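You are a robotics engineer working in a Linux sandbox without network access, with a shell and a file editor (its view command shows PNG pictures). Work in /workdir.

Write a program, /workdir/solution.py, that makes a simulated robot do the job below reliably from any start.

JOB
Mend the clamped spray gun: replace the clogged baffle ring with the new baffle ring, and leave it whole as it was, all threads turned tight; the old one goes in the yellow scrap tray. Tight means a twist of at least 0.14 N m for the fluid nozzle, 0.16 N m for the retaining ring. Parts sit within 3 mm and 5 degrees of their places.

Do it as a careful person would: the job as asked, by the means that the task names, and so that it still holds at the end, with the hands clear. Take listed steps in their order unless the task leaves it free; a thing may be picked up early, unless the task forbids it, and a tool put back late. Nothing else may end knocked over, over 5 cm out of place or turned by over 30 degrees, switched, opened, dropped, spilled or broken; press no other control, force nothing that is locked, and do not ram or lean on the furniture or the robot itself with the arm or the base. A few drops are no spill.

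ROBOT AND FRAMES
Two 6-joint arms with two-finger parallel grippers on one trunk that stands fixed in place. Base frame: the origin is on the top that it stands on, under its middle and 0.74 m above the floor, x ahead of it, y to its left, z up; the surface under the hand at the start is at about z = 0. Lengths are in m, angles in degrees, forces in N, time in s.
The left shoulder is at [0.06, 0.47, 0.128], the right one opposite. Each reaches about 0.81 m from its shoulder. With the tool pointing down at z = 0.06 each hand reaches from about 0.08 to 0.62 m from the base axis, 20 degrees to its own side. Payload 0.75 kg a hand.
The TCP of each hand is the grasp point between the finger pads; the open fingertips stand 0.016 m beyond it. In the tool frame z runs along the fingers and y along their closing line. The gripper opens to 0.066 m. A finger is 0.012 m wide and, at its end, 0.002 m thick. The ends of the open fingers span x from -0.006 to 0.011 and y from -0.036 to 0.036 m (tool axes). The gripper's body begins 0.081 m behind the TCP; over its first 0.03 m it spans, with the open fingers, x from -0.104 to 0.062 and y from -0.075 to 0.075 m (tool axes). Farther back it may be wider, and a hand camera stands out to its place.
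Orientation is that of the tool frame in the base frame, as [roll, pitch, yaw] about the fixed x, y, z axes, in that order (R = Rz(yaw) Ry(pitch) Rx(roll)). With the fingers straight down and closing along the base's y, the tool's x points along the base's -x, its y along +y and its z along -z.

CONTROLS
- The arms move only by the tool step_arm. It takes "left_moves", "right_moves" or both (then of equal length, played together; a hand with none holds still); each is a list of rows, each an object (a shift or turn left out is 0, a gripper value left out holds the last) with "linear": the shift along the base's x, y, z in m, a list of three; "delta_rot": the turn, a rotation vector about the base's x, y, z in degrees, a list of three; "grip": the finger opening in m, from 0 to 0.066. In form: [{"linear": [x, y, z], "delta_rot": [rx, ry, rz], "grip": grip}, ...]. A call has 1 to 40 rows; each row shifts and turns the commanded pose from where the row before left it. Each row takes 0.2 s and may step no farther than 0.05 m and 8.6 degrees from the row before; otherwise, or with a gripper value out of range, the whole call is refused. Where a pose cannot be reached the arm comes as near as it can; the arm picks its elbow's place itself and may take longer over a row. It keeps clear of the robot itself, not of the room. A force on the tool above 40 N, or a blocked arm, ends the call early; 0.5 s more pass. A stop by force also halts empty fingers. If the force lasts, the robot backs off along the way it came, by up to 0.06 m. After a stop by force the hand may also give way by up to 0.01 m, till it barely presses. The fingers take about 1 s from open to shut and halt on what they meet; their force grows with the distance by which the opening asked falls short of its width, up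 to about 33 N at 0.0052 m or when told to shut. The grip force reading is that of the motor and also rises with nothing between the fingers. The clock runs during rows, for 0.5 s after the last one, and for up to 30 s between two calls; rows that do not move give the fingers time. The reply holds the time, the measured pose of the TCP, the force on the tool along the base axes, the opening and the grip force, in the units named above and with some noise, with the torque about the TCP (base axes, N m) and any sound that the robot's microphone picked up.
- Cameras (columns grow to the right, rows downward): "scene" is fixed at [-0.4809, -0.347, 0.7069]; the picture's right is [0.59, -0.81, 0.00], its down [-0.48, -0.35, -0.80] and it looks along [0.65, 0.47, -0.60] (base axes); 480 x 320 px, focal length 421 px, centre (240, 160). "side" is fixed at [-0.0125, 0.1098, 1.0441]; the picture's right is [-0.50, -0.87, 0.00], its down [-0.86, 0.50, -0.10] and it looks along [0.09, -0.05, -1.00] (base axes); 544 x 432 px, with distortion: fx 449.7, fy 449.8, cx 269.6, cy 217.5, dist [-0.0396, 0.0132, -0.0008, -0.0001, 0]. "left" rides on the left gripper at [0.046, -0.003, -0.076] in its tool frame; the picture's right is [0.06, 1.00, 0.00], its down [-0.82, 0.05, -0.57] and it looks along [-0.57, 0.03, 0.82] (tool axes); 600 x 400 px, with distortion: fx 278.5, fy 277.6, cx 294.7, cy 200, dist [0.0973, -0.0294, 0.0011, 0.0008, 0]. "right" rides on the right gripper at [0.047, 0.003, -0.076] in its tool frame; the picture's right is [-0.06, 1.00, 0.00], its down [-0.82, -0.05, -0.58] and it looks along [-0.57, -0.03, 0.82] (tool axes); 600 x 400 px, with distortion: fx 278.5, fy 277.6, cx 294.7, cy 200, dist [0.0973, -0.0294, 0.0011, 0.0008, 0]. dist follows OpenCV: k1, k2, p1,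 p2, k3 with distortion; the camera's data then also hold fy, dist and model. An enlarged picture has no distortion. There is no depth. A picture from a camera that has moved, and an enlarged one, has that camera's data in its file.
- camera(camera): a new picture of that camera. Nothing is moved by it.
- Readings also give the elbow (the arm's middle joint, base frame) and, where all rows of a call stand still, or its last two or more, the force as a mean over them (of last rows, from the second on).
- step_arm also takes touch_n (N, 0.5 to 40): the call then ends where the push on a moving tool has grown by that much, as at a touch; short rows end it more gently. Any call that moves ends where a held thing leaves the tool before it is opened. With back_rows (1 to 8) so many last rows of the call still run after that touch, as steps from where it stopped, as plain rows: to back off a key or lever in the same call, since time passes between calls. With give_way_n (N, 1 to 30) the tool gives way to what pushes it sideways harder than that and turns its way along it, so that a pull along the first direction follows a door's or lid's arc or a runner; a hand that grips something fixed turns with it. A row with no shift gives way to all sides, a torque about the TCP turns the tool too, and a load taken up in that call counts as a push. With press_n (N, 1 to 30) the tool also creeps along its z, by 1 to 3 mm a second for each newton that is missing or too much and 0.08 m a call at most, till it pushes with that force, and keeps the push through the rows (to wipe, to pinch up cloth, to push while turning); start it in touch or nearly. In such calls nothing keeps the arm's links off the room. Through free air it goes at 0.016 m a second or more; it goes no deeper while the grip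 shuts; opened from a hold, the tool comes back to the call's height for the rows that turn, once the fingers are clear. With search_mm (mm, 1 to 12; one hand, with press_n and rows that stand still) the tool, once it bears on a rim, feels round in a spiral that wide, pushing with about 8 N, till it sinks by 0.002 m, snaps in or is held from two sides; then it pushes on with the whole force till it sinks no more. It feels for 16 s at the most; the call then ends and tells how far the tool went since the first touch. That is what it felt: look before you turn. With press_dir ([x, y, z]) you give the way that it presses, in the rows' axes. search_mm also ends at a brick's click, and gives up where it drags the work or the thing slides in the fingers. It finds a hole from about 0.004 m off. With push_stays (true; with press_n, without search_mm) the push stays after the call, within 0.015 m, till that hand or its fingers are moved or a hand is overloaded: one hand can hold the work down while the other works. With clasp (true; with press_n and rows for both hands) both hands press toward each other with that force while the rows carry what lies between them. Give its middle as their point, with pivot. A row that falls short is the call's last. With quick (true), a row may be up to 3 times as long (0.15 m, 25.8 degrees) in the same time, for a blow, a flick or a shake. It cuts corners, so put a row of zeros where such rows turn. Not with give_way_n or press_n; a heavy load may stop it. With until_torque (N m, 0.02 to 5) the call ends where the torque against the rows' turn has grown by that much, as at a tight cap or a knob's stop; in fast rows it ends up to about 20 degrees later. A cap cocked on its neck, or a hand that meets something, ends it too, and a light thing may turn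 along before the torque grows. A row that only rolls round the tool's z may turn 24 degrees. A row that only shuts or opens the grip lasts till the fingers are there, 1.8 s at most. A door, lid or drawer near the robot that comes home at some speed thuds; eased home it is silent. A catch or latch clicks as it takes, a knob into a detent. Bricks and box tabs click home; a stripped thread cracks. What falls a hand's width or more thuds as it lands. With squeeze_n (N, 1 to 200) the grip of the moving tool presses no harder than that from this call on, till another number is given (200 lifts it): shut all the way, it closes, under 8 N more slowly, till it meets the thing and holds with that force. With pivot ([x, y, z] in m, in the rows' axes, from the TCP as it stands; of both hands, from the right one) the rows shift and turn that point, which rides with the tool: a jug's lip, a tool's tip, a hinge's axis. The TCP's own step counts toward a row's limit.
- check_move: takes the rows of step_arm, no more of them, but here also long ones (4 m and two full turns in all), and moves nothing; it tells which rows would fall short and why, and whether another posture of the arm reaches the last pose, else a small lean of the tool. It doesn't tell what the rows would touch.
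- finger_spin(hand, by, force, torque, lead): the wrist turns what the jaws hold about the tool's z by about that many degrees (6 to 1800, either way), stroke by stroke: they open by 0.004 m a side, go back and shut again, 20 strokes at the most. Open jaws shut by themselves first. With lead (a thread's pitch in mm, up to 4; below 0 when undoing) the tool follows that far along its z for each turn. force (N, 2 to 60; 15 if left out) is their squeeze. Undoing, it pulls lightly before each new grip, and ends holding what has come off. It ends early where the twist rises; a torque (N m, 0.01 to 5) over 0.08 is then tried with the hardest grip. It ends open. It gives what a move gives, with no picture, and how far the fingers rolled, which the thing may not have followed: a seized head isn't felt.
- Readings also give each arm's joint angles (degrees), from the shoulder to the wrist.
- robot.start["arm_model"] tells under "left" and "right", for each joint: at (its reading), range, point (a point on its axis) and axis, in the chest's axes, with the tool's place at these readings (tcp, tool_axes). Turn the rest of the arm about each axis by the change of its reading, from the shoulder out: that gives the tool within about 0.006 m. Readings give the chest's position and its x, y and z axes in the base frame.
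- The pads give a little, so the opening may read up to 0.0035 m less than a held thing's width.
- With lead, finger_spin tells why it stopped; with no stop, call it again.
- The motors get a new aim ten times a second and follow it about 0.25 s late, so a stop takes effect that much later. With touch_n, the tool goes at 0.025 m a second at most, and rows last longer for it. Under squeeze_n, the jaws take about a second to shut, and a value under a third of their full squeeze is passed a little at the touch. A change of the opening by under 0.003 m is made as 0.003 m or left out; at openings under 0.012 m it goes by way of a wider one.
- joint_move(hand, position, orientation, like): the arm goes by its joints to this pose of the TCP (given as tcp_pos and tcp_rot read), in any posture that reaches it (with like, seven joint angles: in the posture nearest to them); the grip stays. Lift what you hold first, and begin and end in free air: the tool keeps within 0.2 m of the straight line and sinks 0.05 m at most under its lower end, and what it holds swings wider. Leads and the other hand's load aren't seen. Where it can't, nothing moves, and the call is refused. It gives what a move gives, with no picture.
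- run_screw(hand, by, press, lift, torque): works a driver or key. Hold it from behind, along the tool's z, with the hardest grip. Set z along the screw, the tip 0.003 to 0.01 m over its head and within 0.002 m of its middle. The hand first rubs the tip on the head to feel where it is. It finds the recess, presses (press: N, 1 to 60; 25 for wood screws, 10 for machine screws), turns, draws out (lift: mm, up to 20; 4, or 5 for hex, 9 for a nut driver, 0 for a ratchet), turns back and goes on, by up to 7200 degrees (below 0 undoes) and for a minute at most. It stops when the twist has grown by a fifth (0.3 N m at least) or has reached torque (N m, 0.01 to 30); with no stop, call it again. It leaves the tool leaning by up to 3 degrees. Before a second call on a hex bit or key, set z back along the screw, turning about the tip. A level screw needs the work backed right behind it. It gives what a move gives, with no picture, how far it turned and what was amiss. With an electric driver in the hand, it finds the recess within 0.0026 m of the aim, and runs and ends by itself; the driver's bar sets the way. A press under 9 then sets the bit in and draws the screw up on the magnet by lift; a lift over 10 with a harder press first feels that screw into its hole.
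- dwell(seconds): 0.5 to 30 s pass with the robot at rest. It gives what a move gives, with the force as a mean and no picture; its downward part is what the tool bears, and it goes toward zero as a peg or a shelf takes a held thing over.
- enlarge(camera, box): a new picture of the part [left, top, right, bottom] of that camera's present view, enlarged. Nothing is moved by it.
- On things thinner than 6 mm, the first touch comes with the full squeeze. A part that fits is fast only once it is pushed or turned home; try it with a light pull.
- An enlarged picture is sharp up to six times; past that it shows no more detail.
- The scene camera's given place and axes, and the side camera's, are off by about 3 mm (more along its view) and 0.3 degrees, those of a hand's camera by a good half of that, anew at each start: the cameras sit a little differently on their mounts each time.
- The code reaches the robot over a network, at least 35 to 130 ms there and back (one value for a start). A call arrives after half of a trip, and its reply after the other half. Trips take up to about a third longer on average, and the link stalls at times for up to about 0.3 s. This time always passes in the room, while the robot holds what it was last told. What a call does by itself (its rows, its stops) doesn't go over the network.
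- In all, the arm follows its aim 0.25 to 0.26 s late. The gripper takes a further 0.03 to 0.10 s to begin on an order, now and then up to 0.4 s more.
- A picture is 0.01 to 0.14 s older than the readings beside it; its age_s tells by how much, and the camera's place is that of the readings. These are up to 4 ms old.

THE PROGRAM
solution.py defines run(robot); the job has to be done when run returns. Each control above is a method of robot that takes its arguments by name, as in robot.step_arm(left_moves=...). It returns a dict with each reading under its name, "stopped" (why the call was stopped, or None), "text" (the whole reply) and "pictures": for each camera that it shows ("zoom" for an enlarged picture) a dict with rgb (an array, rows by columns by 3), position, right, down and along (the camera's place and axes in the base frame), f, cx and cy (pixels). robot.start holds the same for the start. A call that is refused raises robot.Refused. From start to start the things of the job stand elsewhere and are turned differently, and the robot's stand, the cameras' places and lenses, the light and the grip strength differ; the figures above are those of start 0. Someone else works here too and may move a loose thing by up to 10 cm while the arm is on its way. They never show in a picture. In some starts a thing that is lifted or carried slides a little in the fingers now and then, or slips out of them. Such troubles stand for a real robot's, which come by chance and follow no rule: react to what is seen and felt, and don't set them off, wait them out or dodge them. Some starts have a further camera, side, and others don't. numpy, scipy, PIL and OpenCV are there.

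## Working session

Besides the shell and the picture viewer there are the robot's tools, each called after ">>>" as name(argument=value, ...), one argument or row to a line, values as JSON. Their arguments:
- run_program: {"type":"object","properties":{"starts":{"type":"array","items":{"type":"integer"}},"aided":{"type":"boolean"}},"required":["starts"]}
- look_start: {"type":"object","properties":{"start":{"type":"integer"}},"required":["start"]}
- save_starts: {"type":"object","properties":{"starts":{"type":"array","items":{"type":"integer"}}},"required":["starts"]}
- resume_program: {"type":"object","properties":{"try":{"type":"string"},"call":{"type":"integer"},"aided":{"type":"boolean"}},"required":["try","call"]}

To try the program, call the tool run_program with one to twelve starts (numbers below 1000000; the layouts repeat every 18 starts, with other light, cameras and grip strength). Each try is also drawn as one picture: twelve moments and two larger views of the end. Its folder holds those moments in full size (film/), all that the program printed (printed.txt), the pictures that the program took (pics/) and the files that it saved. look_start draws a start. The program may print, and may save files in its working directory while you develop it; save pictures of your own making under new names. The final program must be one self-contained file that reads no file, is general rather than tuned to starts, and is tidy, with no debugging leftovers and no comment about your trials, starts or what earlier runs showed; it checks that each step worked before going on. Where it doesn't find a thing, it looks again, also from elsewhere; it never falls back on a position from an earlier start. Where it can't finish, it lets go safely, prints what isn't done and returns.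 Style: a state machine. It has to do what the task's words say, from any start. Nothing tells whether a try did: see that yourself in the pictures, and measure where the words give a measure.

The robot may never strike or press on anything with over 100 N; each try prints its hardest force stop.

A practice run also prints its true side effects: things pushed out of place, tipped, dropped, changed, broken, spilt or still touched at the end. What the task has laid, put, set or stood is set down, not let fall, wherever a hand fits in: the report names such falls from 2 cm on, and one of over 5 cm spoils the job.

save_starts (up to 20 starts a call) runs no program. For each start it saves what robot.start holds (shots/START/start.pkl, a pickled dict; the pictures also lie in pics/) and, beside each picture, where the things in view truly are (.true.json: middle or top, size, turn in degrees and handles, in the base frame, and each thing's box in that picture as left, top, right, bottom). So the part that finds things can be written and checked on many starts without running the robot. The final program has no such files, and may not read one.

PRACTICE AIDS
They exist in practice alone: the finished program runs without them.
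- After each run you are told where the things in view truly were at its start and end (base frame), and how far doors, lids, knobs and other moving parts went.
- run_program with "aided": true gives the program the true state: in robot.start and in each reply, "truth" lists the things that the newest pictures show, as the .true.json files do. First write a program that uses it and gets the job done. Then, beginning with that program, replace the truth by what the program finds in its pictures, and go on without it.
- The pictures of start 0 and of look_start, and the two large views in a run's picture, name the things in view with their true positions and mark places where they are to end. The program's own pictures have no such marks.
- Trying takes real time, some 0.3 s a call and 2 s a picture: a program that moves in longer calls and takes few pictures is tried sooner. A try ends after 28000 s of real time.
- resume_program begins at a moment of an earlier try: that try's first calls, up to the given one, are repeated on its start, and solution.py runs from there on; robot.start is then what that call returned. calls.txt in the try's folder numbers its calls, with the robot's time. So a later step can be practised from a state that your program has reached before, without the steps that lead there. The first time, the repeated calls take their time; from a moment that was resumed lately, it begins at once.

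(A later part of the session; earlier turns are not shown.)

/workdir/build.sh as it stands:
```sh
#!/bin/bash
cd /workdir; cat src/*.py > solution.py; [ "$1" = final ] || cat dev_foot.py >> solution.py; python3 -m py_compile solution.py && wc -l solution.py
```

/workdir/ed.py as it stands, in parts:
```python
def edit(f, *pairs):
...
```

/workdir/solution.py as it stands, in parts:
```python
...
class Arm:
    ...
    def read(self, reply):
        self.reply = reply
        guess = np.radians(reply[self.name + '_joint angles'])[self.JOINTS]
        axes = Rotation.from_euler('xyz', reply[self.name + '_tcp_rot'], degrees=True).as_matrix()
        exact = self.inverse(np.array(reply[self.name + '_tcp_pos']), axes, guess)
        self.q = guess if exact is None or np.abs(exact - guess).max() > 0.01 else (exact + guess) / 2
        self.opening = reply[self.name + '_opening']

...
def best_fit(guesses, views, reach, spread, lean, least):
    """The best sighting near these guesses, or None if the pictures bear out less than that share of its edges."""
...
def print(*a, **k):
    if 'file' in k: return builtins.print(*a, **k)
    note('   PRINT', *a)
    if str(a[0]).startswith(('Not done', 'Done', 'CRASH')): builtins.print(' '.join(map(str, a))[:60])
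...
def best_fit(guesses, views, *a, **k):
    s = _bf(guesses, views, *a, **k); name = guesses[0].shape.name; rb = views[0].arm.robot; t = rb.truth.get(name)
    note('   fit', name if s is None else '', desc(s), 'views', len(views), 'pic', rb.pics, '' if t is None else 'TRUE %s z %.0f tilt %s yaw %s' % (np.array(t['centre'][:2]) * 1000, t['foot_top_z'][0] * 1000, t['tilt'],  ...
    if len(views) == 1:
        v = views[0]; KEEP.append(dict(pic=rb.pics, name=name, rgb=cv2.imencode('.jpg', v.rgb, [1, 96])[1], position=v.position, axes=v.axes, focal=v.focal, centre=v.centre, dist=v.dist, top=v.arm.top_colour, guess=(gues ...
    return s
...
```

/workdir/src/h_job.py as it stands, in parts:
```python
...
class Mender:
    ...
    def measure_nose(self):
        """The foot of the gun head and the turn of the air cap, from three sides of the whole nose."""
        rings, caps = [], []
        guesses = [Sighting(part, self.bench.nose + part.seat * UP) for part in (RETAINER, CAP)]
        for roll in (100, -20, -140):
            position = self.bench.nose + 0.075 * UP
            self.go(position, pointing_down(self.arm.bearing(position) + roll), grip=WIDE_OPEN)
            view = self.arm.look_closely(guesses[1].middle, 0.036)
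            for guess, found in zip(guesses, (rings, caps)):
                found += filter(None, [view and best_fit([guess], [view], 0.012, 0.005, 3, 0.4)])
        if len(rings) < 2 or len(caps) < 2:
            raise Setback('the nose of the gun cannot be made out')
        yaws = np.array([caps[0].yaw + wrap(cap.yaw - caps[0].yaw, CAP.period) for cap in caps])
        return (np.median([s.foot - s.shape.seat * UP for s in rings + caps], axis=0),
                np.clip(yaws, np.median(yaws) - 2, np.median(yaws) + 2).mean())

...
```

```bash
cd /workdir && sed -n 331,616p src/h_job.py
```

```text
        there = self.goal in (ASIDE, SOCKETED) or (self.goal == SCRAPPED and self.bench.in_tray(self.seen))
        return self.step_done() if there else self.pick

    def search(self):
        """Look for signs of the part round the place where it was last seen, and all over the top."""
        self.bench.places.pop(self.part, None)
        self.setbacks += 1
        near = self.seen.foot if self.seen else self.bench.board.foot
        views = self.look_at(near) + self.look_round()
        if len(views) < 2 or self.setbacks > MOST_SETBACKS:
            raise Setback('the %s cannot be looked for' % self.part.name)
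        self.bench.update(views)
        self.leads = self.bench.leads(self.part, views, near)
        self.leads.insert(int(near[2] < 0.1), self.seat(self.part, 9 * MM).middle)
        return self.examine

    def examine(self):
        """Look closely at the next place where the part may be, however it lies there."""
        if not self.leads:
            raise Setback('the %s is nowhere to be seen' % self.part.name)
        middle = self.leads.pop(0)
        guess = Sighting(self.part, middle - self.part.height / 2 * UP)
        views = self.look_at(middle, self.part.radius + 0.025)
        if not self.bench.on_gun(guess):
            views = [self.bench.past_columns(view) for view in views]
        seen = views and best_fit([guess], views, 0.018, 0.01, 180, 0.43)
        if not seen or not self.bench.possible(seen):
            return self.examine
        self.seen = seen
        self.arm.renew_aim()
        return self.locate

    def unscrew(self):
        """Turn the part stroke by stroke till it is at the end of its thread and a light pull takes it up."""
        part = self.part
        for stroke in range(9):
            position, axes = self.screwing_pose(-STROKE / 2)
            self.take(position, axes)
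            self.arm.roll(20, 5)
            self.arm.roll(STROKE - 20)
            if stroke * STROKE / 360 * part.pitch > 0.75 * part.thread and self.comes_up():
                self.hold = self.seen.in_tool(position, axes)
                return self.lift
            self.let_go()
            self.arm.roll(-STROKE)
            self.sight_part(self.seen)
        raise Trouble('the %s does not come off' % part.name)

    def pick(self):
        planned, (position, axes) = self.seen, self.grasp()
        near = position - 0.014 * axes[:, 2]
        self.go(position - HOVER * axes[:, 2], axes)
        self.arm.move((near, axes), step=0.008)
        self.arm.settle(near, axes, across=1 * MM, along=2 * MM, degrees=1.5)
        self.sight_part(planned)
        if np.linalg.norm(self.seen.middle - planned.middle) > 3 * MM:
            raise Setback('the %s has moved' % self.part.name)
        self.take(position + self.seen.middle - planned.middle, axes)
        hold = self.seen.in_tool(*self.arm.pose())
        if not self.comes_up():
            raise Setback('the %s does not come up' % self.part.name)
        self.hold = hold
        return self.lift

    def lift(self):
        """Draw the part straight up till it is clear of what it sat on, and back the way that a leaning hand came."""
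        bottom = self.hold.carried(*self.arm.pose()).bottom
        rise = self.clear_of_gun() - bottom + 4 * MM if self.bench.on_gun(self.seen) else 0.02
        self.arm.shift(max(rise, 3 * MM) * UP, 0.004)
        if angle_between(self.arm.pose()[1][:, 2], -UP) > SLANTWISE:
            self.draw_back()
        self.check_hold()
        self.bench.places.pop(self.part, None)
        return self.carry

    def carry(self):
        """Choose how to set the part down; first somewhere else, if the hand holds it too slantwise for its place."""
        part, bench, yaws, tilt = self.part, self.bench, range(0, 360, 15), 0
        if self.goal == ASIDE:
            self.target = bench.free_setting(self.arm, self.hold)
            return self.check_ground if self.target else self.find_place
        if self.goal == SCRAPPED:
            if bench.tray is None:
                return self.find_place
            place, tilt = bench.tray.mean(0), min(part.tilts, key=lambda tilt: abs(tilt - self.hold.slant))
        elif self.goal == SOCKETED:
            place = bench.board.foot + 1 * MM * UP
        else:
            place = self.seat(part, part.thread).foot
            yaws = self.seat(part).yaw + np.arange(0, 360, part.period) if len(part.marks) else yaws
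        options = bench.settings(self.arm, self.hold, place, yaws, tilt)
        rating, self.target = options[0] if len(options) == 2 and options[0][0] > 0.5 else max(options, key=lambda option: option[0])
        if abs(self.hold.slant - tilt) > SLANTWISE and rating < 0.2:
            self.put_in((part, resting_place(part) if self.goal == FITTED else ASIDE))
            return self.carry
        return self.check_ground if self.goal == SCRAPPED else self.check_mount

    def check_ground(self):
        """Bring the part near its place on the top or in the tray, and see that nothing else is there."""
        place, self.gate = at(self.target.middle, self.target.bottom), 4 * MM
        self.peek(place, 0.17 if abs(self.hold.slant - self.target.tilt) < SLANTWISE else 0.1)
        paint, radius = (is_yellow, 0.035) if self.goal == SCRAPPED else (is_wood, self.part.radius + 4 * MM)
        return self.approach if self.shows_all_round(paint, place, radius) else self.find_place

    def check_mount(self):
        """Bring the part near the gun or the socket, and see just where that is."""
        if self.goal == FITTED:
            shape, seat = LIES_OVER[self.part]
            guess, self.gate = Sighting(shape, self.bench.nose + seat * UP), self.part.gate - self.part.thread
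        else:
            guess, self.gate = self.bench.board, SOCKET.height - 1 * MM
        self.peek(guess.middle, 0.09)
        under = self.sight(guess, reach=0.012, least=0.3)
        if guess.shape is CAP and not (under and self.sits_right(under, 5)):
            self.put_in((RETAINER, ASIDE), (CAP, FITTED))
            self.bench.places[CAP] = under or guess
            raise Setback('the air cap is no longer in its place')
        if under is None:
            return self.find_place
        if guess.shape is NEW_BAFFLE and self.hold.slant < SLANTWISE:
            throat = self.sight(Sighting(THROAT, at(under.foot, self.bench.nose[2])), reach=3 * MM, least=0.3)
            if throat and np.linalg.norm((throat.foot - under.foot)[:2]) < 2 * MM:
                under.foot[:2] = (under.foot + throat.foot)[:2] / 2
        self.bench.follow_gun(under)
        if guess.shape in (HEAD, NOZZLE, CAP):
            rise = np.clip(under.foot[2] - guess.foot[2], -2 * MM, 2 * MM)
            self.bench.nose[2] += rise
            self.target.foot[2] += rise
        self.target.foot = at(under.foot, self.target.foot[2]) + 0.4 * MM * np.sqrt(max(self.setbacks - 1, 0)) * heading(137 * self.setbacks)
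        return self.approach

    def approach(self):
        """Hold the part over its place, and see once more how it sits in the fingers."""
        clear = self.clear_of_gun() - self.target.foot[2] if self.goal == FITTED else self.gate
        planned = self.hold
        for height in (0.035, 0.01):
            self.arm.move(self.target.tool_pose(self.hold, clear + height), step=height, may_lean=height > 0.01)
            if not self.check_hold():
                if self.goal != FITTED:
                    return self.feel_down
                self.put_in((self.part, resting_place(self.part)))
                raise Setback('the %s cannot be made out in the fingers' % self.part.name)
            if angle_between(self.hold.axes[:, 2], planned.axes[:, 2]) > 10:
                raise Setback('the %s has tipped in the fingers' % self.part.name)
        self.arm.move(self.target.tool_pose(self.hold, clear + 3 * MM), step=0.006)
        if clear > self.gate + 5 * MM:
            self.arm.settle(*self.target.tool_pose(self.hold, clear + 3 * MM), across=1 * MM, along=2 * MM, degrees=1.5)
        return self.lower

    def find_place(self):
        """The part's place is not as it was: look round, with the part in the hand."""
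        views = self.look_round()
        self.bench.update(views)
        if self.goal == SCRAPPED:
            self.bench.tray = find_tray(views)
        raise Setback('the place for the %s had to be sought again' % self.part.name)

    def lower(self):
        """Let the part down by stages, and go on only while it follows."""
        ready = self.target.tool_pose(self.hold, self.gate + 2 * MM)
        self.arm.move(ready, step=0.003, free=False)
        self.arm.settle(*ready, across=0.35 * MM if self.goal in (FITTED, SOCKETED) else 2 * MM)
        last = -0.3 * MM if self.goal == FITTED else 0.3 * MM
        heights = self.gate - np.array([0.5, 3, 6, 11, 16]) * MM
        if not (all(self.sinks(height, 2.6 * MM) for height in heights[heights > last + 1.5 * MM]) and self.sinks(last, 3.2 * MM)):
            raise Setback('the %s does not go down' % self.part.name)
        self.leave()
        return self.verify

    def feel_down(self):
        """Let a part that cannot be made out in the fingers down till it touches, and look for it there."""
        height = self.hold.carried(*self.arm.pose()).foot[2] - self.target.foot[2]
        while height > -0.01 and self.sinks(height, 2.6 * MM):
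            height -= 3 * MM
        self.leave()
        return self.locate

    def verify(self):
        """See that the part sits where it was set down."""
        self.sight_part(self.seen)
        if self.goal != FITTED:
            self.bench.places[self.part] = self.seen
            if self.goal == SCRAPPED:
                self.bench.tray = find_tray(self.look_at(self.seen.foot) + self.look_round())
                if not self.bench.in_tray(self.seen):
                    raise Setback('the %s is not in the tray' % self.part.name)
            return self.step_done()
        if not self.sits_right(self.seen, 2 + self.setbacks / 4):
            print('The %s does not sit right yet.' % self.part.name)
            self.setbacks += 1
            return self.pick if self.setbacks <= MOST_SETBACKS else self.give_up
        return self.tighten if self.part.pitch else self.step_done()

    def tighten(self):
        """Screw the part on stroke by stroke, in small turns near its seat, till the twist is well over tight."""
        arm, part, twists, idle = self.arm, self.part, [0.0] * 8, 0.05
        arm.move(self.screwing_pose(STROKE / 2, HOVER))
        for _ in range(8):
            self.take(*self.screwing_pose(STROKE / 2))
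            arm.shift(-1.5 * MM * UP, 0.002)
            gap, turned = self.seen.foot[2] - self.seat(part).foot[2], 0
            while turned < STROKE:
                near = gap - part.pitch * turned / 360 < 1.2 * MM or twists[-1] - idle > 0.5 * part.tight
                by = min(10 if near else 40, STROKE - turned)
                arm.roll(-by, 10)
                turned += by
                twists.append(arm.twist())
                idle = np.clip(np.median(twists[8:24]), 0.02, 0.08)
                if np.mean(twists[-2:]) - idle > 1.6 * part.tight or np.mean(twists[-8:]) - idle > 1.1 * part.tight:
                    self.let_go()
                    self.draw_back()
                    self.sight_part(self.seat(part))
                    if self.seen.foot[2] - self.seat(part).foot[2] < 2 * MM:
                        return self.step_done()
                    print('The %s jams above its seat.' % part.name)
                    self.put_in((part, resting_place(part)))
                    return self.locate
            self.let_go()
            arm.roll(STROKE)
            self.sight_part(self.seen)
        raise Trouble('the %s does not get tight' % part.name)

    def inspect(self):
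        """See that the retaining ring has not dragged the air cap round; if it has, set the cap again."""
        turned = wrap(self.measure_nose()[1] - self.horns, CAP.period)
        if abs(turned) < 3.3:
            return self.finish
        print('The air cap has turned.')
        self.drag = np.clip(self.drag + 0.7 * turned, -4, 4)
        self.put_in((RETAINER, ASIDE), (CAP, FITTED), (RETAINER, FITTED))
        self.bench.places[CAP] = self.seat(CAP)
        return self.begin_step

    def recover(self):
        """Get the hand clear, with the part if it is free in the fingers, and take up the step again."""
        if self.horns is None or not self.steps:
            return self.inspect if self.horns is not None else self.survey
        lost = self.hold is not None and not self.grips()
        if lost:
            self.seen, self.hold = self.hold.carried(*self.arm.pose()), None
            if np.hypot(*(self.seen.foot - self.bench.nose)[:2]) < 0.02:
                self.seen, lost = self.seat(self.part, self.part.thread), False
            else:
                self.seen = Sighting(self.part, self.seen.foot * [1, 1, 0])
        if self.hold is None:
            self.let_go()
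        self.arm.unwind()
        self.rise()
        self.arm.renew_aim()
        if self.hold is not None:
            return self.carry
        return self.locate if self.seen and not lost else self.search

    def give_up(self):
        print('Not done:', '; '.join('%s not %s' % (part.name, goal) for part, goal in self.steps) or 'the last inspection')
        if self.hold is not None and self.grips():
            self.steps, self.detours = [(self.part, resting_place(self.part))], 0
            return self.put_down
        return self.withdraw

    def put_down(self):
        """Set down what the hand still holds when the job cannot go on."""
        state = self.carry
        try:
            while self.hold is not None:
                state = state()
        except (Setback, Trouble, self.robot.Refused) as setback:
            print('While setting the part down:', setback)
        return self.withdraw

    def withdraw(self):
        for action in (self.let_go, self.rise, self.wait):
            try:
                action()
            except (Setback, self.robot.Refused) as setback:
                print('While letting go:', setback)
        return None

    def finish(self):
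        self.wait()
        print('Done.')
        return None


def run(robot):
    Mender(robot).run()
```

```bash
cd /workdir && ./build.sh final && (python3 -m pyflakes solution.py 2>&1 | head) ; python3 - <<'E'
import ast,re,collections
s=open('solution.py').read(); t=ast.parse(s)
names=[]
for n in ast.walk(t):
    if isinstance(n,(ast.FunctionDef,ast.ClassDef)): names.append(n.name)
for n in t.body:
    if isinstance(n,ast.Assign):
        for x in ast.walk(n.targets[0]):
            if isinstance(x,ast.Name): names.append(x.id)
for n in names:
    if len(re.findall(r'\b%s\b'%re.escape(n),s))<2: print('unused',n)
for f in ast.walk(t):
    if isinstance(f,ast.FunctionDef):
        used={x.id for x in ast.walk(f) if isinstance(x,ast.Name) and isinstance(x.ctx,ast.Load)}
        for a in f.args.args+f.args.kwonlyargs:
            if a.arg not in used and a.arg!='self': print('unused arg',f.name,a.arg)
        for x in ast.walk(f):
            if isinstance(x,ast.Name) and isinstance(x.ctx,ast.Store) and x.id not in used and x.id!='_': print('unused local',f.name,x.id)
attrs=collections.Counter()
st=set()
for x in ast.walk(t):
    if isinstance(x,ast.Attribute):
        if isinstance(x.ctx,ast.Store): st.add(x.attr)
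        else: attrs[x.attr]+=1
print('attrs never read',[a for a in st if not attrs[a]])
print('max line',max(map(len,s.split('\n'))))
for w in ('truth','open(','pickle','trial','start 0','TODO','debug','imwrite','earlier'):
    print(w,[i+1 for i,l in enumerate(s.split('\n')) if w in l])
E
grep -n '#' solution.py | grep -v '^\S*# ----' | cut -c1-170
```

```text
1950 solution.py
python3.13: No module named pyflakes
unused local measure_nose found
unused local measure_nose found
attrs never read []
max line 151
truth []
open( []
pickle []
trial [356, 357, 360]
start 0 []
TODO []
debug []
imwrite []
earlier []
11:FINGERTIP = 0.016       # how far the fingers' ends stand beyond the TCP
94:    CRUISE = 0.22           # the height of the TCP from place to place
95:    ELBOW_ROOM = 0.03       # how far an elbow may stand out sideways beyond its shoulder
108:        self.errors = np.zeros(14)      # joint offsets, camera shift and turn, sag of shoulder and elbow
111:        self.tall = np.zeros((0, 3))    # points on things that the hand may have to pass over
116:    # -- kinematics
178:    # -- talking to the robot
241:    # -- motion
392:    # -- the hand camera
680:LYING = 45              # the tilt from which on a part no longer counts as standing
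984:# Colours are red, green and blue as multiples of those of the wooden top.
1016:SETTING_LEAN = 46       # how far a hand can lean to set something down
1078:# The vice's plate, and columns (place, radius, height) round the gun and the jaws, in mm from the nose toward the handle.
1082:# The parts board is known by its socket for the nozzle, and measured from the foot of that.
1095:# Boxes round one half of a hand (tool axes): a finger's end, the rest of that finger, the camera, the rail, the bracket,
1096:# and last one round the whole body, whose corners are empty.
1099:FOREARM = 0.04          # its radius
1100:PAST_LOAD = 0.024       # where, along the tool's x, the camera sees past what the hand holds
1101:MOST_LEAN = 52          # of a hand that works on the top
1102:SLANTWISE = 15          # the lean from which on a hand no longer counts as upright
1168:    # -- places
1218:    # -- room for the hand
1345:# Places of the hands for looking round and for waiting: x, y, z and the heading of the camera.
1358:HOVER = 0.035           # how far the hand stands back from a grasp for a look
1359:EASY_REACH = 0.53       # from the shoulder, with the fingers down
1360:STROKE = 316            # degrees that the wrist turns between two grips
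1361:MOST_SETBACKS = 8       # in one step of the job
1362:MOST_DETOURS = 10       # steps that are put in or done again
1382:        self.horns = None       # the turn of the air cap on the gun
1383:        self.drag = 0.0         # how far it is dragged round while the retaining ring is put on
1384:        self.seen = None        # the last sighting of the part of this step
1385:        self.hold = None        # how it sits in the fingers, while it is free in the hand
1386:        self.target = None      # where it is to be set down
1387:        self.gate = 0.0         # from what height over that place on it has to be let down with care
1388:        self.leads = []         # where a part that is sought may be
1412:    # -- looking
1516:    # -- handling
1606:    # -- states
```

```bash
cd /workdir && cat src/g_bench.py src/f_parts.py
```

```text
# ---------------------------------------------------------------- the bench

CELL = 2 * MM
TOP = np.stack(np.meshgrid(np.arange(-0.06, 0.40, CELL), np.arange(-0.42, 0.42, CELL), [0.0], indexing='ij'), -1)[:, :, 0]

# Boxes round one half of a hand (tool axes): a finger's end, the rest of that finger, the camera, the rail, the bracket,
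# and last one round the whole body, whose corners are empty.
HAND_LOW = np.array([[-7, 0, 0], [-14, 0, -80], [20, -100, -100], [-34, -100, -200], [-104, -100, -150], [-104, -100, -200]]) * MM
HAND_HIGH = np.array([[8, 4, 16], [18, 16, 0], [66, 30, -72], [30, 75, -79], [0, 26, -81], [62, 75, -79]]) * MM
FOREARM = 0.04          # its radius
PAST_LOAD = 0.024       # where, along the tool's x, the camera sees past what the hand holds
MOST_LEAN = 52          # of a hand that works on the top
SLANTWISE = 15          # the lean from which on a hand no longer counts as upright


def nearest_views(views, point, count=6):
    shown = [view for view in views if view.shows(view.pixels(point[None]))[0]]
    return sorted(shown, key=lambda view: np.linalg.norm(view.position - point))[:count]


def column(foot, radius, height, margin):
    """Obstacle points on the wall of an upright cylinder, each with the margin to keep from it."""
    points = np.vstack([circle(radius, z, 8 + int(500 * radius))[:, :3] for z in np.linspace(0, height, 2 + int(height / 0.015))])
    return np.c_[foot + points, np.full(len(points), margin)]


def outside(points, origin, way, box):
    """How far these points are outside a level box (two corners, in mm along and across a way); below zero within it."""
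    local = (points - origin) @ np.array([way, np.cross(UP, way)]).T
    return np.maximum(box[0] * MM - local, local - box[1] * MM).max(-1)


def find_tray(views):
    """The corners of the yellow tray's floor, or None."""
    yellow = is_yellow(seen_colours(views, TOP + TRAY_RIM / 2 * UP)).astype(np.uint8)
    patches = cv2.findContours(cv2.morphologyEx(yellow, cv2.MORPH_OPEN, np.ones((2, 2))), cv2.RETR_EXTERNAL, cv2.CHAIN_APPROX_SIMPLE)[0]
    if not patches:
        return None
    box = cv2.minAreaRect(max(patches, key=lambda patch: cv2.contourArea(cv2.convexHull(patch))))
    corners = TOP[0, 0] + np.c_[cv2.boxPoints(box)[:, ::-1] * CELL, np.full(4, TRAY_FLOOR)]
    return corners if 0.09 < min(box[1]) * CELL < 0.17 else None


class Bench:
    """What is known of the things on the top.

    `nose` is the foot of the gun head, `handle` the way from there to the gun's handle, and `places` holds the last
    sighting of each part that is off the gun.
    """

    def __init__(self, left_views, right_views, cloud):
        ring = best_fit([Sighting(RETAINER, [0.17, 0.0, HEAD_HEIGHT + RETAINER.seat])], left_views, 0.13, 0.005, 1, 0.25)
        if ring is None:
            raise Setback('the spray gun was not found')
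        self.nose = ring.foot - RETAINER.seat * UP
        dark = TOP[is_black(seen_colours(left_views, TOP + VICE_TOP * UP))]
        self.handle = max(map(heading, range(0, 360, 2)), key=lambda way: np.sum(outside(dark, self.nose, way, VICE) < 0))
        self.places, self.board, self.tray, self.colours = {}, None, find_tray(right_views), np.full(TOP.shape, np.nan)
        self.update(left_views)
        tall = cloud[(cloud[:, 2] > 0.03) & (cloud[:, 2] < 0.4) & (self.off_board(cloud) > 0.025) & (self.off_vice(cloud) > 0)]
        company = np.sum(np.linalg.norm(tall[:, None] - tall, axis=-1) < 0.025, axis=1)
        self.tall = tall[company > 4]
        for middle in self.leads(NEW_BAFFLE, left_views, self.board.foot):
            guess = Sighting(NEW_BAFFLE, middle - NEW_BAFFLE.height / 2 * UP)
            ring = best_fit([guess], nearest_views(left_views, middle), 0.014, 0.01, 180, 0.7)
            if ring is not None and self.possible(ring):
                self.places[NEW_BAFFLE] = ring
                break

    def update(self, views):
        """Take in where the board lies and what covers the top, as far as these views show it."""
        if NOZZLE not in self.places and views[0].arm.name == 'left':
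            self.board = best_fit([Sighting(SOCKET, [0.13, 0.24, BOARD_TOP])], views, 0.17, 0.001, 0.3, 0.4) or self.board
        if self.board is None:
            raise Setback('the parts board was not found')
        colours = seen_colours(views, TOP + self.level(TOP)[..., None] * UP)
        self.colours = np.where(np.isnan(colours), self.colours, colours)

    # -- places

    def on_gun(self, sighting):
        return np.hypot(*(sighting.foot - self.nose)[:2]) < 0.045 and sighting.middle[2] > self.nose[2] - 0.02

    def on_axis(self, sighting):
        """Whether something stands upright on the gun's own axis."""
        return self.on_gun(sighting) and np.hypot(*(sighting.foot - self.nose)[:2]) < 0.03 and sighting.tilt < 5

    def follow_gun(self, sighting):
        """The vice can creep on the top, so each sighting of something on the gun tells anew where that is."""
        if self.on_axis(sighting):
            self.nose = at(sighting.foot, self.nose[2])

    def in_tray(self, sighting):
        return self.tray is not None and sighting.bottom < TRAY_RIM / 2 and cv2.pointPolygonTest(
            self.tray[:, :2].astype(np.float32), sighting.middle[:2].tolist(), False) > 0

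    def possible(self, sighting):
        """Whether a part can lie so, sunk neither into the gun nor into the top."""
        if self.on_gun(sighting) and np.hypot(*(sighting.middle - self.nose)[:2]) < 0.012:
            return sighting.middle[2] > self.nose[2] + sighting.shape.seat + sighting.shape.height / 2 - 5 * MM
        return sighting.bottom > -8 * MM

    def off_board(self, points):
        return outside(points, self.board.foot, heading(self.board.yaw), BOARD)

    def off_vice(self, points):
        return outside(points, self.nose, self.handle, VICE)

    def level(self, points, margin=0.0):
        """The height of what is under these points, or within a margin of that."""
        return np.maximum(BOARD_TOP * (self.off_board(points) < margin), VICE_TOP * (self.off_vice(points) < margin))

    def leads(self, part, views, near):
        """Where a part's middle may be, the likeliest first: in patches of its colour that stand out from their ground."""
        middles = TOP + (self.level(TOP)[..., None] + part.height / 2) * UP
        colours = seen_colours([self.past_columns(view) for view in views], middles)
        plate = np.nanmedian(np.vstack([self.colours[self.off_vice(TOP) < 0], np.ones(3)]), axis=0)
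        ground = is_wood(colours) | (is_yellow(colours) & ~part.looks(colours))
        covered = ~np.where(self.off_vice(TOP) < 3 * MM, np.abs(np.log(colours / plate)).max(-1) < 0.3, ground)
        large = cv2.morphologyEx(covered.astype(np.uint8), cv2.MORPH_OPEN, np.ones((27, 27)))
        novel = covered & part.looks(colours) & (cv2.dilate(large, np.ones((5, 5))) == 0) & (TOP[..., 0] > -0.035)
        share = cv2.GaussianBlur(novel.astype(np.float32), (0, 0), 0.6 * part.radius / CELL)
        found = peaks(share, 40)
        known = np.vstack([self.tall, *(s.middle for s in self.places.values())])
        room = np.linalg.norm(middles[found][:, None, :2] - known[:, :2], axis=-1).min(1)
        liking = share[found] * np.clip(room / 0.02 - 0.3, 0, 1) / (1 + np.sum((middles[found] - near)[:, :2] ** 2, axis=1) / 0.2 ** 2)
        return [middles[found][k] for k in np.argsort(-liking)[:5] if liking[k] > 0.02]

    # -- room for the hand

    def columns(self, nose=True):
        """Points on the robot's mast and feet and on the gun, each with the margin to keep from it."""
        things = [column(np.zeros(3), 0.02, 0.45, 0.012), column(np.zeros(3), 0.055, 0.06, 0.005)]
        things += [column(at((0.06, side * 0.47), 0), 0.11, 0.1, 0.005) for side in (-1, 1)]
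        return things + [column(at(self.nose + along * self.handle, 0), radius, height, 0.003 if along else 0.01)
                         for along, radius, height in GUN if along or nose]

    def past_columns(self, view):
        """The view without what the robot and the gun hide of the top."""
        for points in self.columns():
            view.hide(view.pixels(points[points[:, 2] < view.position[2] - 0.05, :3]))
        return view

    def obstacles(self, part, near):
        """Points that a hand which works on this part has to keep off, each with its margin."""
        things = self.columns(nose=not self.on_gun(Sighting(HEAD, near)))
        things += [np.c_[self.tall, np.full(len(self.tall), 0.01)], column(self.board.world(at(PEG, 0) * MM), 5.3 * MM, 6.5 * MM, 1 * MM)]
        things += [column(at(s.middle, s.bottom), s.shape.radius, 2 * (s.middle[2] - s.bottom), 2 * MM)
                   for other, s in self.places.items() if other is not part]
        if np.linalg.norm((near - self.board.foot)[:2]) > 6 * MM:
            things.append(column(self.board.foot, SOCKET.radius, SOCKET.height, 1 * MM))
        if self.tray is not None:
            things += [np.c_[np.linspace(self.tray[k - 1], self.tray[k], 16) + TRAY_RIM * UP, np.full(16, 3 * MM)] for k in range(4)]
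        points = np.vstack(things)
        return points[np.linalg.norm(points[:, :3] - near, axis=1) < 0.3]

    def clearance(self, obstacles, position, axes, opening):
        """How much room a hand in this pose has beyond the margins."""
        low, high = (box + np.outer([1, 1, 0, 0, 0, 0], [0, opening / 2, 0]) for box in (HAND_LOW, HAND_HIGH))
        local = (obstacles[:, :3] - position) @ axes
        local[:, 1] = np.abs(local[:, 1])
        gaps = np.maximum(low - local[:, None], local[:, None] - high)
        room = np.linalg.norm(np.maximum(gaps, 0), axis=-1) + np.minimum(gaps.max(-1), 0) - obstacles[:, 3:]
        room[:, -1] = np.maximum(room[:, -1], room[:, -1] / 8)
        ends = position + np.array([[x[k, 0], side * high[k, 1], high[k, 2]] for k in range(6) for x in (low, high) for side in (-1, 1)]) @ axes.T
        over = ends[:, 2] - self.level(ends, 3 * MM)
        return min(room.min(initial=1.0), 5 * over[:4].min() - 3 * MM, 2 * over[4:].min() - 6 * MM)

    def rate(self, arm, obstacles, position, axes, opening):
        """How good a pose is to work in: up to 1 with ample room, below 0 where the hand or the arm may touch."""
        if abs(arm.roll_of(position, axes)) > 150 or angle_between(axes[:, 2], -UP) > MOST_LEAN:
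            return -np.inf
        q = arm.angles_for(position, axes, arm.rough_angles(position, axes))
        if q is None:
            return -np.inf
        forearm = np.linspace(*arm.chain(q)[2][[2, 4]], 7)
        room = min(self.clearance(obstacles, position, axes, opening), 0.012,
                   np.linalg.norm(obstacles[:, None, :3] - forearm, axis=-1).min(initial=1.0) - FOREARM)
        return room / 0.012 - max(arm.elbow_out(q), 0) / 0.005 - max(20 - arm.play(q), 0) / 15 - abs(arm.roll_of(position, axes)) / 1000

    def grasp(self, arm, sighting):
        """The rating of the best pose in which to take a part across its width, and that pose.

        The fingers come along the part's axis, or slant from it about their closing line as little as will do,
        and rather so that the camera is on the side of its top.
        """
        part, obstacles, best = sighting.shape, self.obstacles(sighting.shape, sighting.foot), (-np.inf, -np.inf, None, None)
        if sighting.tilt < 8:
            sighting = Sighting(part, sighting.middle - part.height / 2 * UP)
        upright = swing(UP, sighting.axes[:, 2])
        first = np.degrees(np.arctan2(upright[1, 2], upright[0, 2]))
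        slants = [slant for slant in range(-175, 181, 5) if abs(abs(slant) - sighting.tilt) < MOST_LEAN and (slant % 10 == 0 or sighting.tilt > LYING)]
        costs = [part.effort(abs(slant)) + abs(abs(slant) - sighting.tilt) / 80 + 0.6 * (slant < -SLANTWISE) for slant in slants]
        for cost, slant in sorted(zip(costs, slants)):
            if best[0] > 0.97 - cost:
                break
            for yaw in range(0, 360, 10):
                axes = upright @ pointing_down(first + yaw) @ turn([0, np.radians(slant), 0])
                tips = sighting.world(part.fingertips(sighting.axes.T @ axes))
                corner = tips[2] - np.abs(axes[2, :2]) @ [8 * MM, part.opening / 2]
                position = tips - FINGERTIP * axes[:, 2] + np.clip(sighting.bottom + 2.5 * MM - corner, 0, 3 * MM) * UP
                rating = self.rate(arm, obstacles, position, axes, part.opening)
                best = max(best, (rating + 3 * min(rating, 0) - cost, rating, position, axes), key=lambda option: option[0])
        return best[1:]

    def settings(self, arm, hold, place, yaws, tilt=0.0):
        """Ratings and poses of a held part on a place: for each of these turns, with the fingers closing level."""
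        part, obstacles, rated = hold.shape, self.obstacles(hold.shape, place), []
        own = np.degrees(np.arctan2(*hold.axes[1, :2])) * (tilt > 0)
        poses = [turn(UP * np.radians(yaw)) @ turn([0, np.radians(side * tilt), 0]) @ turn(UP * np.radians(own))
                 for yaw in yaws for side in ((-1, 1) if tilt else (1,))]
        for axes in poses:
            target = Sighting(part, place + part.depth(axes[:, 2]) * UP - part.height / 2 * axes[:, 2], axes)
            position, axes = target.tool_pose(hold)
            rating = self.rate(arm, obstacles, position, axes, part.opening)
            if rating > -np.inf:
                back = obstacles, position - axes @ [PAST_LOAD, 0, 0.08], axes, part.opening
                rating += min(self.clearance(*back) / 0.012 if abs(hold.slant - tilt) < SLANTWISE else self.rate(arm, *back), 0)
            rated.append((rating, target))
        return rated

    def free_spots(self, arm, part):
        """Bare, level places with room for a part, those on the board first."""
        bare = is_wood(self.colours) & (np.abs(self.off_board(TOP)) > 2 * MM)
        room = cv2.distanceTransform(np.pad(bare, 1).astype(np.uint8), cv2.DIST_L2, 5)[1:-1, 1:-1] * CELL
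        spots = TOP[::6, ::6][room[::6, ::6] > max(part.radius, part.height / 2) + 6 * MM]
        taken = [(s.middle, s.shape.radius) for other, s in self.places.items() if other is not part]
        for place, radius in taken + [(self.board.foot, NOZZLE.radius), (self.board.world(at(PEG, 0) * MM), 0.0)]:
            spots = spots[np.linalg.norm((spots - place)[:, :2], axis=1) > part.radius + radius + 0.022]
        reach = np.linalg.norm((spots - arm.points[0])[:, :2], axis=1)
        spots = spots[(reach > 0.215) & (reach < 0.5)]
        spots = spots + self.level(spots)[:, None] * UP
        return spots[np.argsort(np.linalg.norm(spots - self.board.world(at((-40, 0), 0) * MM), axis=1) - 2 * spots[:, 2])]

    def free_setting(self, arm, hold):
        """Where and how to lay a held part aside: upright if the hand can lean so far, else so that it can next time."""
        part = hold.shape
        for tilt in (tilt for tilt in part.tilts if abs(hold.slant - tilt) < SETTING_LEAN):
            for spot in self.free_spots(arm, part)[:60]:
                rated = sorted(self.settings(arm, hold, spot, range(0, 360, 20), tilt), key=lambda option: -option[0])
                for target in (target for rating, target in rated[:1 if tilt < LYING else 6] if rating > 0.5):
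                    rating, _, axes = self.grasp(arm, target.at_rest())
                    if rating > 0.6 and part.effort(angle_between(-axes[:, 2], target.at_rest().axes[:, 2])) < max(part.effort(tilt) - 0.5, 0.1):
                        return target
        return None


# ---------------------------------------------------------------- the things of the job
# Colours are red, green and blue as multiples of those of the wooden top.

def is_black(colour):
    return (colour[..., 0] < 0.65) & (colour[..., 2] > colour[..., 0])


def is_pale(colour):
    return (colour[..., 2] > 0.7) & (colour[..., 2] > 1.15 * colour[..., 0])


def is_yellow(colour):
    return (colour[..., 1] > 0.88 * colour[..., 0]) & (colour[..., 2] < 0.78 * colour[..., 1])


def is_brass(colour):
    return (colour[..., 1] > 0.55 * colour[..., 0]) & (colour[..., 2] < 0.8 * colour[..., 1])


def is_red(colour):
    return colour[..., 1] < 0.8 * colour[..., 0]


def is_metal(colour):
    """From near by, bare metal has the colour of whatever it mirrors."""
    return ~is_red(colour)


def is_wood(colour):
    red, green, blue = np.moveaxis(colour, -1, 0)
    return (np.abs(red - 1.05) < 0.5) & (np.abs(green / red - 0.97) < 0.13) & (np.abs(blue / green - 0.96) < 0.17)


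SETTING_LEAN = 46       # how far a hand can lean to set something down


class Part(Shape):
    """A part of the gun's nose, in mm.

    `seat` is the height of its foot over that of the gun head, and `gate` the height over its seat from which on it
    fits closely. The fingers take it where it is `width` wide, with their ends `tip` over its foot. A threaded part
    has a `pitch`, comes to rest `thread` over its seat when it is put on, and is `tight` at that twist (N m).
    `tilts` are those in which it can be let go on a level place; from a slight one it rocks upright.
    `looks` tells its colour as seen from afar.
    """

    def __init__(self, *shape, profile, tilts, seat, gate, width, tip, pitch=0.0, thread=0.0, tight=0.0):
        super().__init__(*shape, profile=profile)
        self.seat, self.gate, self.width, self.tip = np.array([seat, gate, width, tip]) * MM
        self.pitch, self.thread, self.tight = pitch * MM, thread * MM, tight
        self.opening, self.tilts = self.width + 17 * MM, tilts
        self.looks = is_pale if self.paint is is_metal else self.paint

    def effort(self, slant):
        """How much work it is to stand the part up from a hold with that slant: laying it down on the way, and leaning."""
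        reached = [tilt for tilt in (0, *self.tilts) if tilt > slant - SETTING_LEAN] or self.tilts[-1:]
        stages = sum(LYING < tilt <= reached[0] for tilt in self.tilts)
        return 1.8 * stages + abs(slant - reached[0] * (stages > 0)) / 80

    def fingertips(self, axes):
        """Where the fingers' ends go to take the part, if the tool has these axes in the part's own."""
        across = axes[:, 2] * [1, 1, 0]
        slant = np.linalg.norm(across)
        height = self.tip + max(0.0, 7 * MM * slant - 2 * MM)
        if axes[2, 2] > 0:
            band = self.body[(self.body[:, 2] < self.tip) & (self.tip < self.body[:, 3])]
            height = band[band[:, 1].argmax(), 2:].sum() - height
        return height * UP + 4.5 * MM * slant * across


BAFFLE_PROFILE = [(7.05, 0), (16, 0), (16, 10), (7.05, 10)]
HOLES = [circle(1.35, 10, 12, 12.7 * heading(45 * k)) for k in range(8)]
HORNS = [segment(np.multiply(a, [side, 1, 1]), np.multiply(b, [side, 1, 1])) for side in (-1, 1) for a, b in (
    ((6.2, -3.7, 21), (6.2, 3.7, 21)), ((6.2, -3.7, 21), (10, -3.7, 30.5)), ((6.2, 3.7, 21), (10, 3.7, 30.5)),
    ((11, -3.7, 31), (11, 3.7, 31)))]

RETAINER = Part('retaining ring', [(14.6, 24), (21.4, 24)], [(18.4, 21.4, 0, 24), (16.7, 21.4, 2, 24), (14.6, 21.4, 21, 24)],
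                (18, 24), is_black, profile=[(16.7, 1.7), (18.4, 0), (21.2, 0), (21.4, 24), (14.6, 24)],
                tilts=(0, 20, 98, 180), seat=4, gate=20, width=41.4, tip=3.5, pitch=1.5, thread=4.6, tight=0.16)
CAP = Part('air cap', [(12.5, 21), (2.3, 21), (14.1, 17.3), (16.2, 3.8)],
           [(0, 12.5, 0, 21), (0, 14.1, 0, 17.3), (0, 16.2, 0, 3.8), (12, 12, 21, 31)], (4.5, 21), is_brass, HORNS, 180,
           profile=[(11.9, 0), (16.2, 0), (16.2, 3.8), (14.1, 3.8), (14.1, 17.3), (12.5, 21), (2.3, 21)],
           tilts=(0, 20, 99), seat=20, gate=10.2, width=26.8, tip=6.5)
NOZZLE = Part('fluid nozzle', [(10.15, 25.2), (7.0, 25.2), (1.4, 35.2)],
              [(0, 3.1, 0, 15), (0, 4, 1.5, 15), (0, 10.15, 15, 25.2), (0, 5.5, 25, 28), (0, 3.8, 28, 31), (0, 1.4, 31, 35.2)],
              (8.6, 25.2), is_metal,
              profile=[(3.1, 0), (4, 1.5), (4, 15), (10.15, 15), (10.15, 25.2), (7, 25.2), (2.1, 31.5), (1.4, 35.2)],
              tilts=(68, 131), seat=5, gate=10, width=18.7, tip=17.3, pitch=1.0, thread=2.8, tight=0.14)
NEW_BAFFLE = Part('new baffle ring', [(16, 10), (7.05, 9.3), (16, 0.3)], [(7.05, 16, 0, 10)], (9.5, 10), is_metal, HOLES, 45,
                  profile=BAFFLE_PROFILE, tilts=(0, 25, 93, 180), seat=10, gate=5, width=30.8, tip=3.3)
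OLD_BAFFLE = Part('clogged baffle ring', [(16, 10), (7.05, 9.3)], [(7.05, 16, 0, 10)], (14.5, 10), is_red,
                  profile=BAFFLE_PROFILE, tilts=(0, 25, 93, 180), seat=10, gate=5, width=30.8, tip=3.8)
HEAD = Shape('gun head', [(16.3, 10), (4.7, 13.6), (5.3, 15)], [(0, 16.3, 0, 10), (5.4, 6.4, 10, 15)], (11, 10), is_metal)
THROAT = Shape('gun throat', [(4.7, 13.6), (6.4, 15)], [(5.4, 6.4, 10, 15), (7.05, 16, 10, 20)], (2.5, 13.6), is_black)

# The vice's plate, and columns (place, radius, height) round the gun and the jaws, in mm from the nose toward the handle.
VICE, VICE_TOP, HEAD_HEIGHT = np.array([[-70, -55], [130, 55]]), 14 * MM, 0.12
GUN = np.array([(0, 21, 172), (-28, 13, 112), (35, 13, 90), (70, 38, 72), (112, 13, 55)]) * MM

# The parts board is known by its socket for the nozzle, and measured from the foot of that.
BOARD, BOARD_TOP, PEG = np.array([[-125, -40], [45, 110]]), 12 * MM, (-80, 70)
CORNERS = [(BOARD[i, 0], BOARD[j, 1], 0) for i, j in ((0, 0), (0, 1), (1, 1), (1, 0))]
SOCKET = Shape('parts board', [(7.65, 16.3), (4.6, 15.5), (7.65, 0.1)], [(4.6, 7.65, 0, 16.3)], (6.5, 16.3), is_black,
               [segment(CORNERS[k - 1], CORNERS[k], 32) for k in range(4)] + [circle(5.3, 6.5, 16, PEG)])
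TRAY_FLOOR, TRAY_RIM = 4 * MM, 30 * MM
```

```bash
cd /workdir && sed -i 's/\btrials\b/subsets/g' src/b_arm.py && python3 - <<'E'
import sys; sys.path.insert(0,'/workdir')
from ed import edit
edit('h_job.py',("found += filter(None, [view and best_fit([guess], [view], 0.012, 0.005, 3, 0.4)])","found.extend(filter(None, [view and best_fit([guess], [view], 0.012, 0.005, 3, 0.4)]))"))
E
./build.sh final && grep -n "subsets\|found.extend" solution.py && tail -5 solution.py && md5sum solution.py && cp solution.py final_a.py
```

```text
1950 solution.py
356:            subsets = [[j for j in used if j != out] for out in used]
357:            rests = [np.linalg.norm(wanted - jac[:, t] @ np.linalg.lstsq(jac[:, t], wanted, rcond=None)[0]) for t in subsets]
360:            used = subsets[int(np.argmin(rests))]
1499:                found.extend(filter(None, [view and best_fit([guess], [view], 0.012, 0.005, 3, 0.4)]))
        return None


def run(robot):
    Mender(robot).run()
1a57d8d9e90ac8e12d2fa8ad1c567895  solution.py
```

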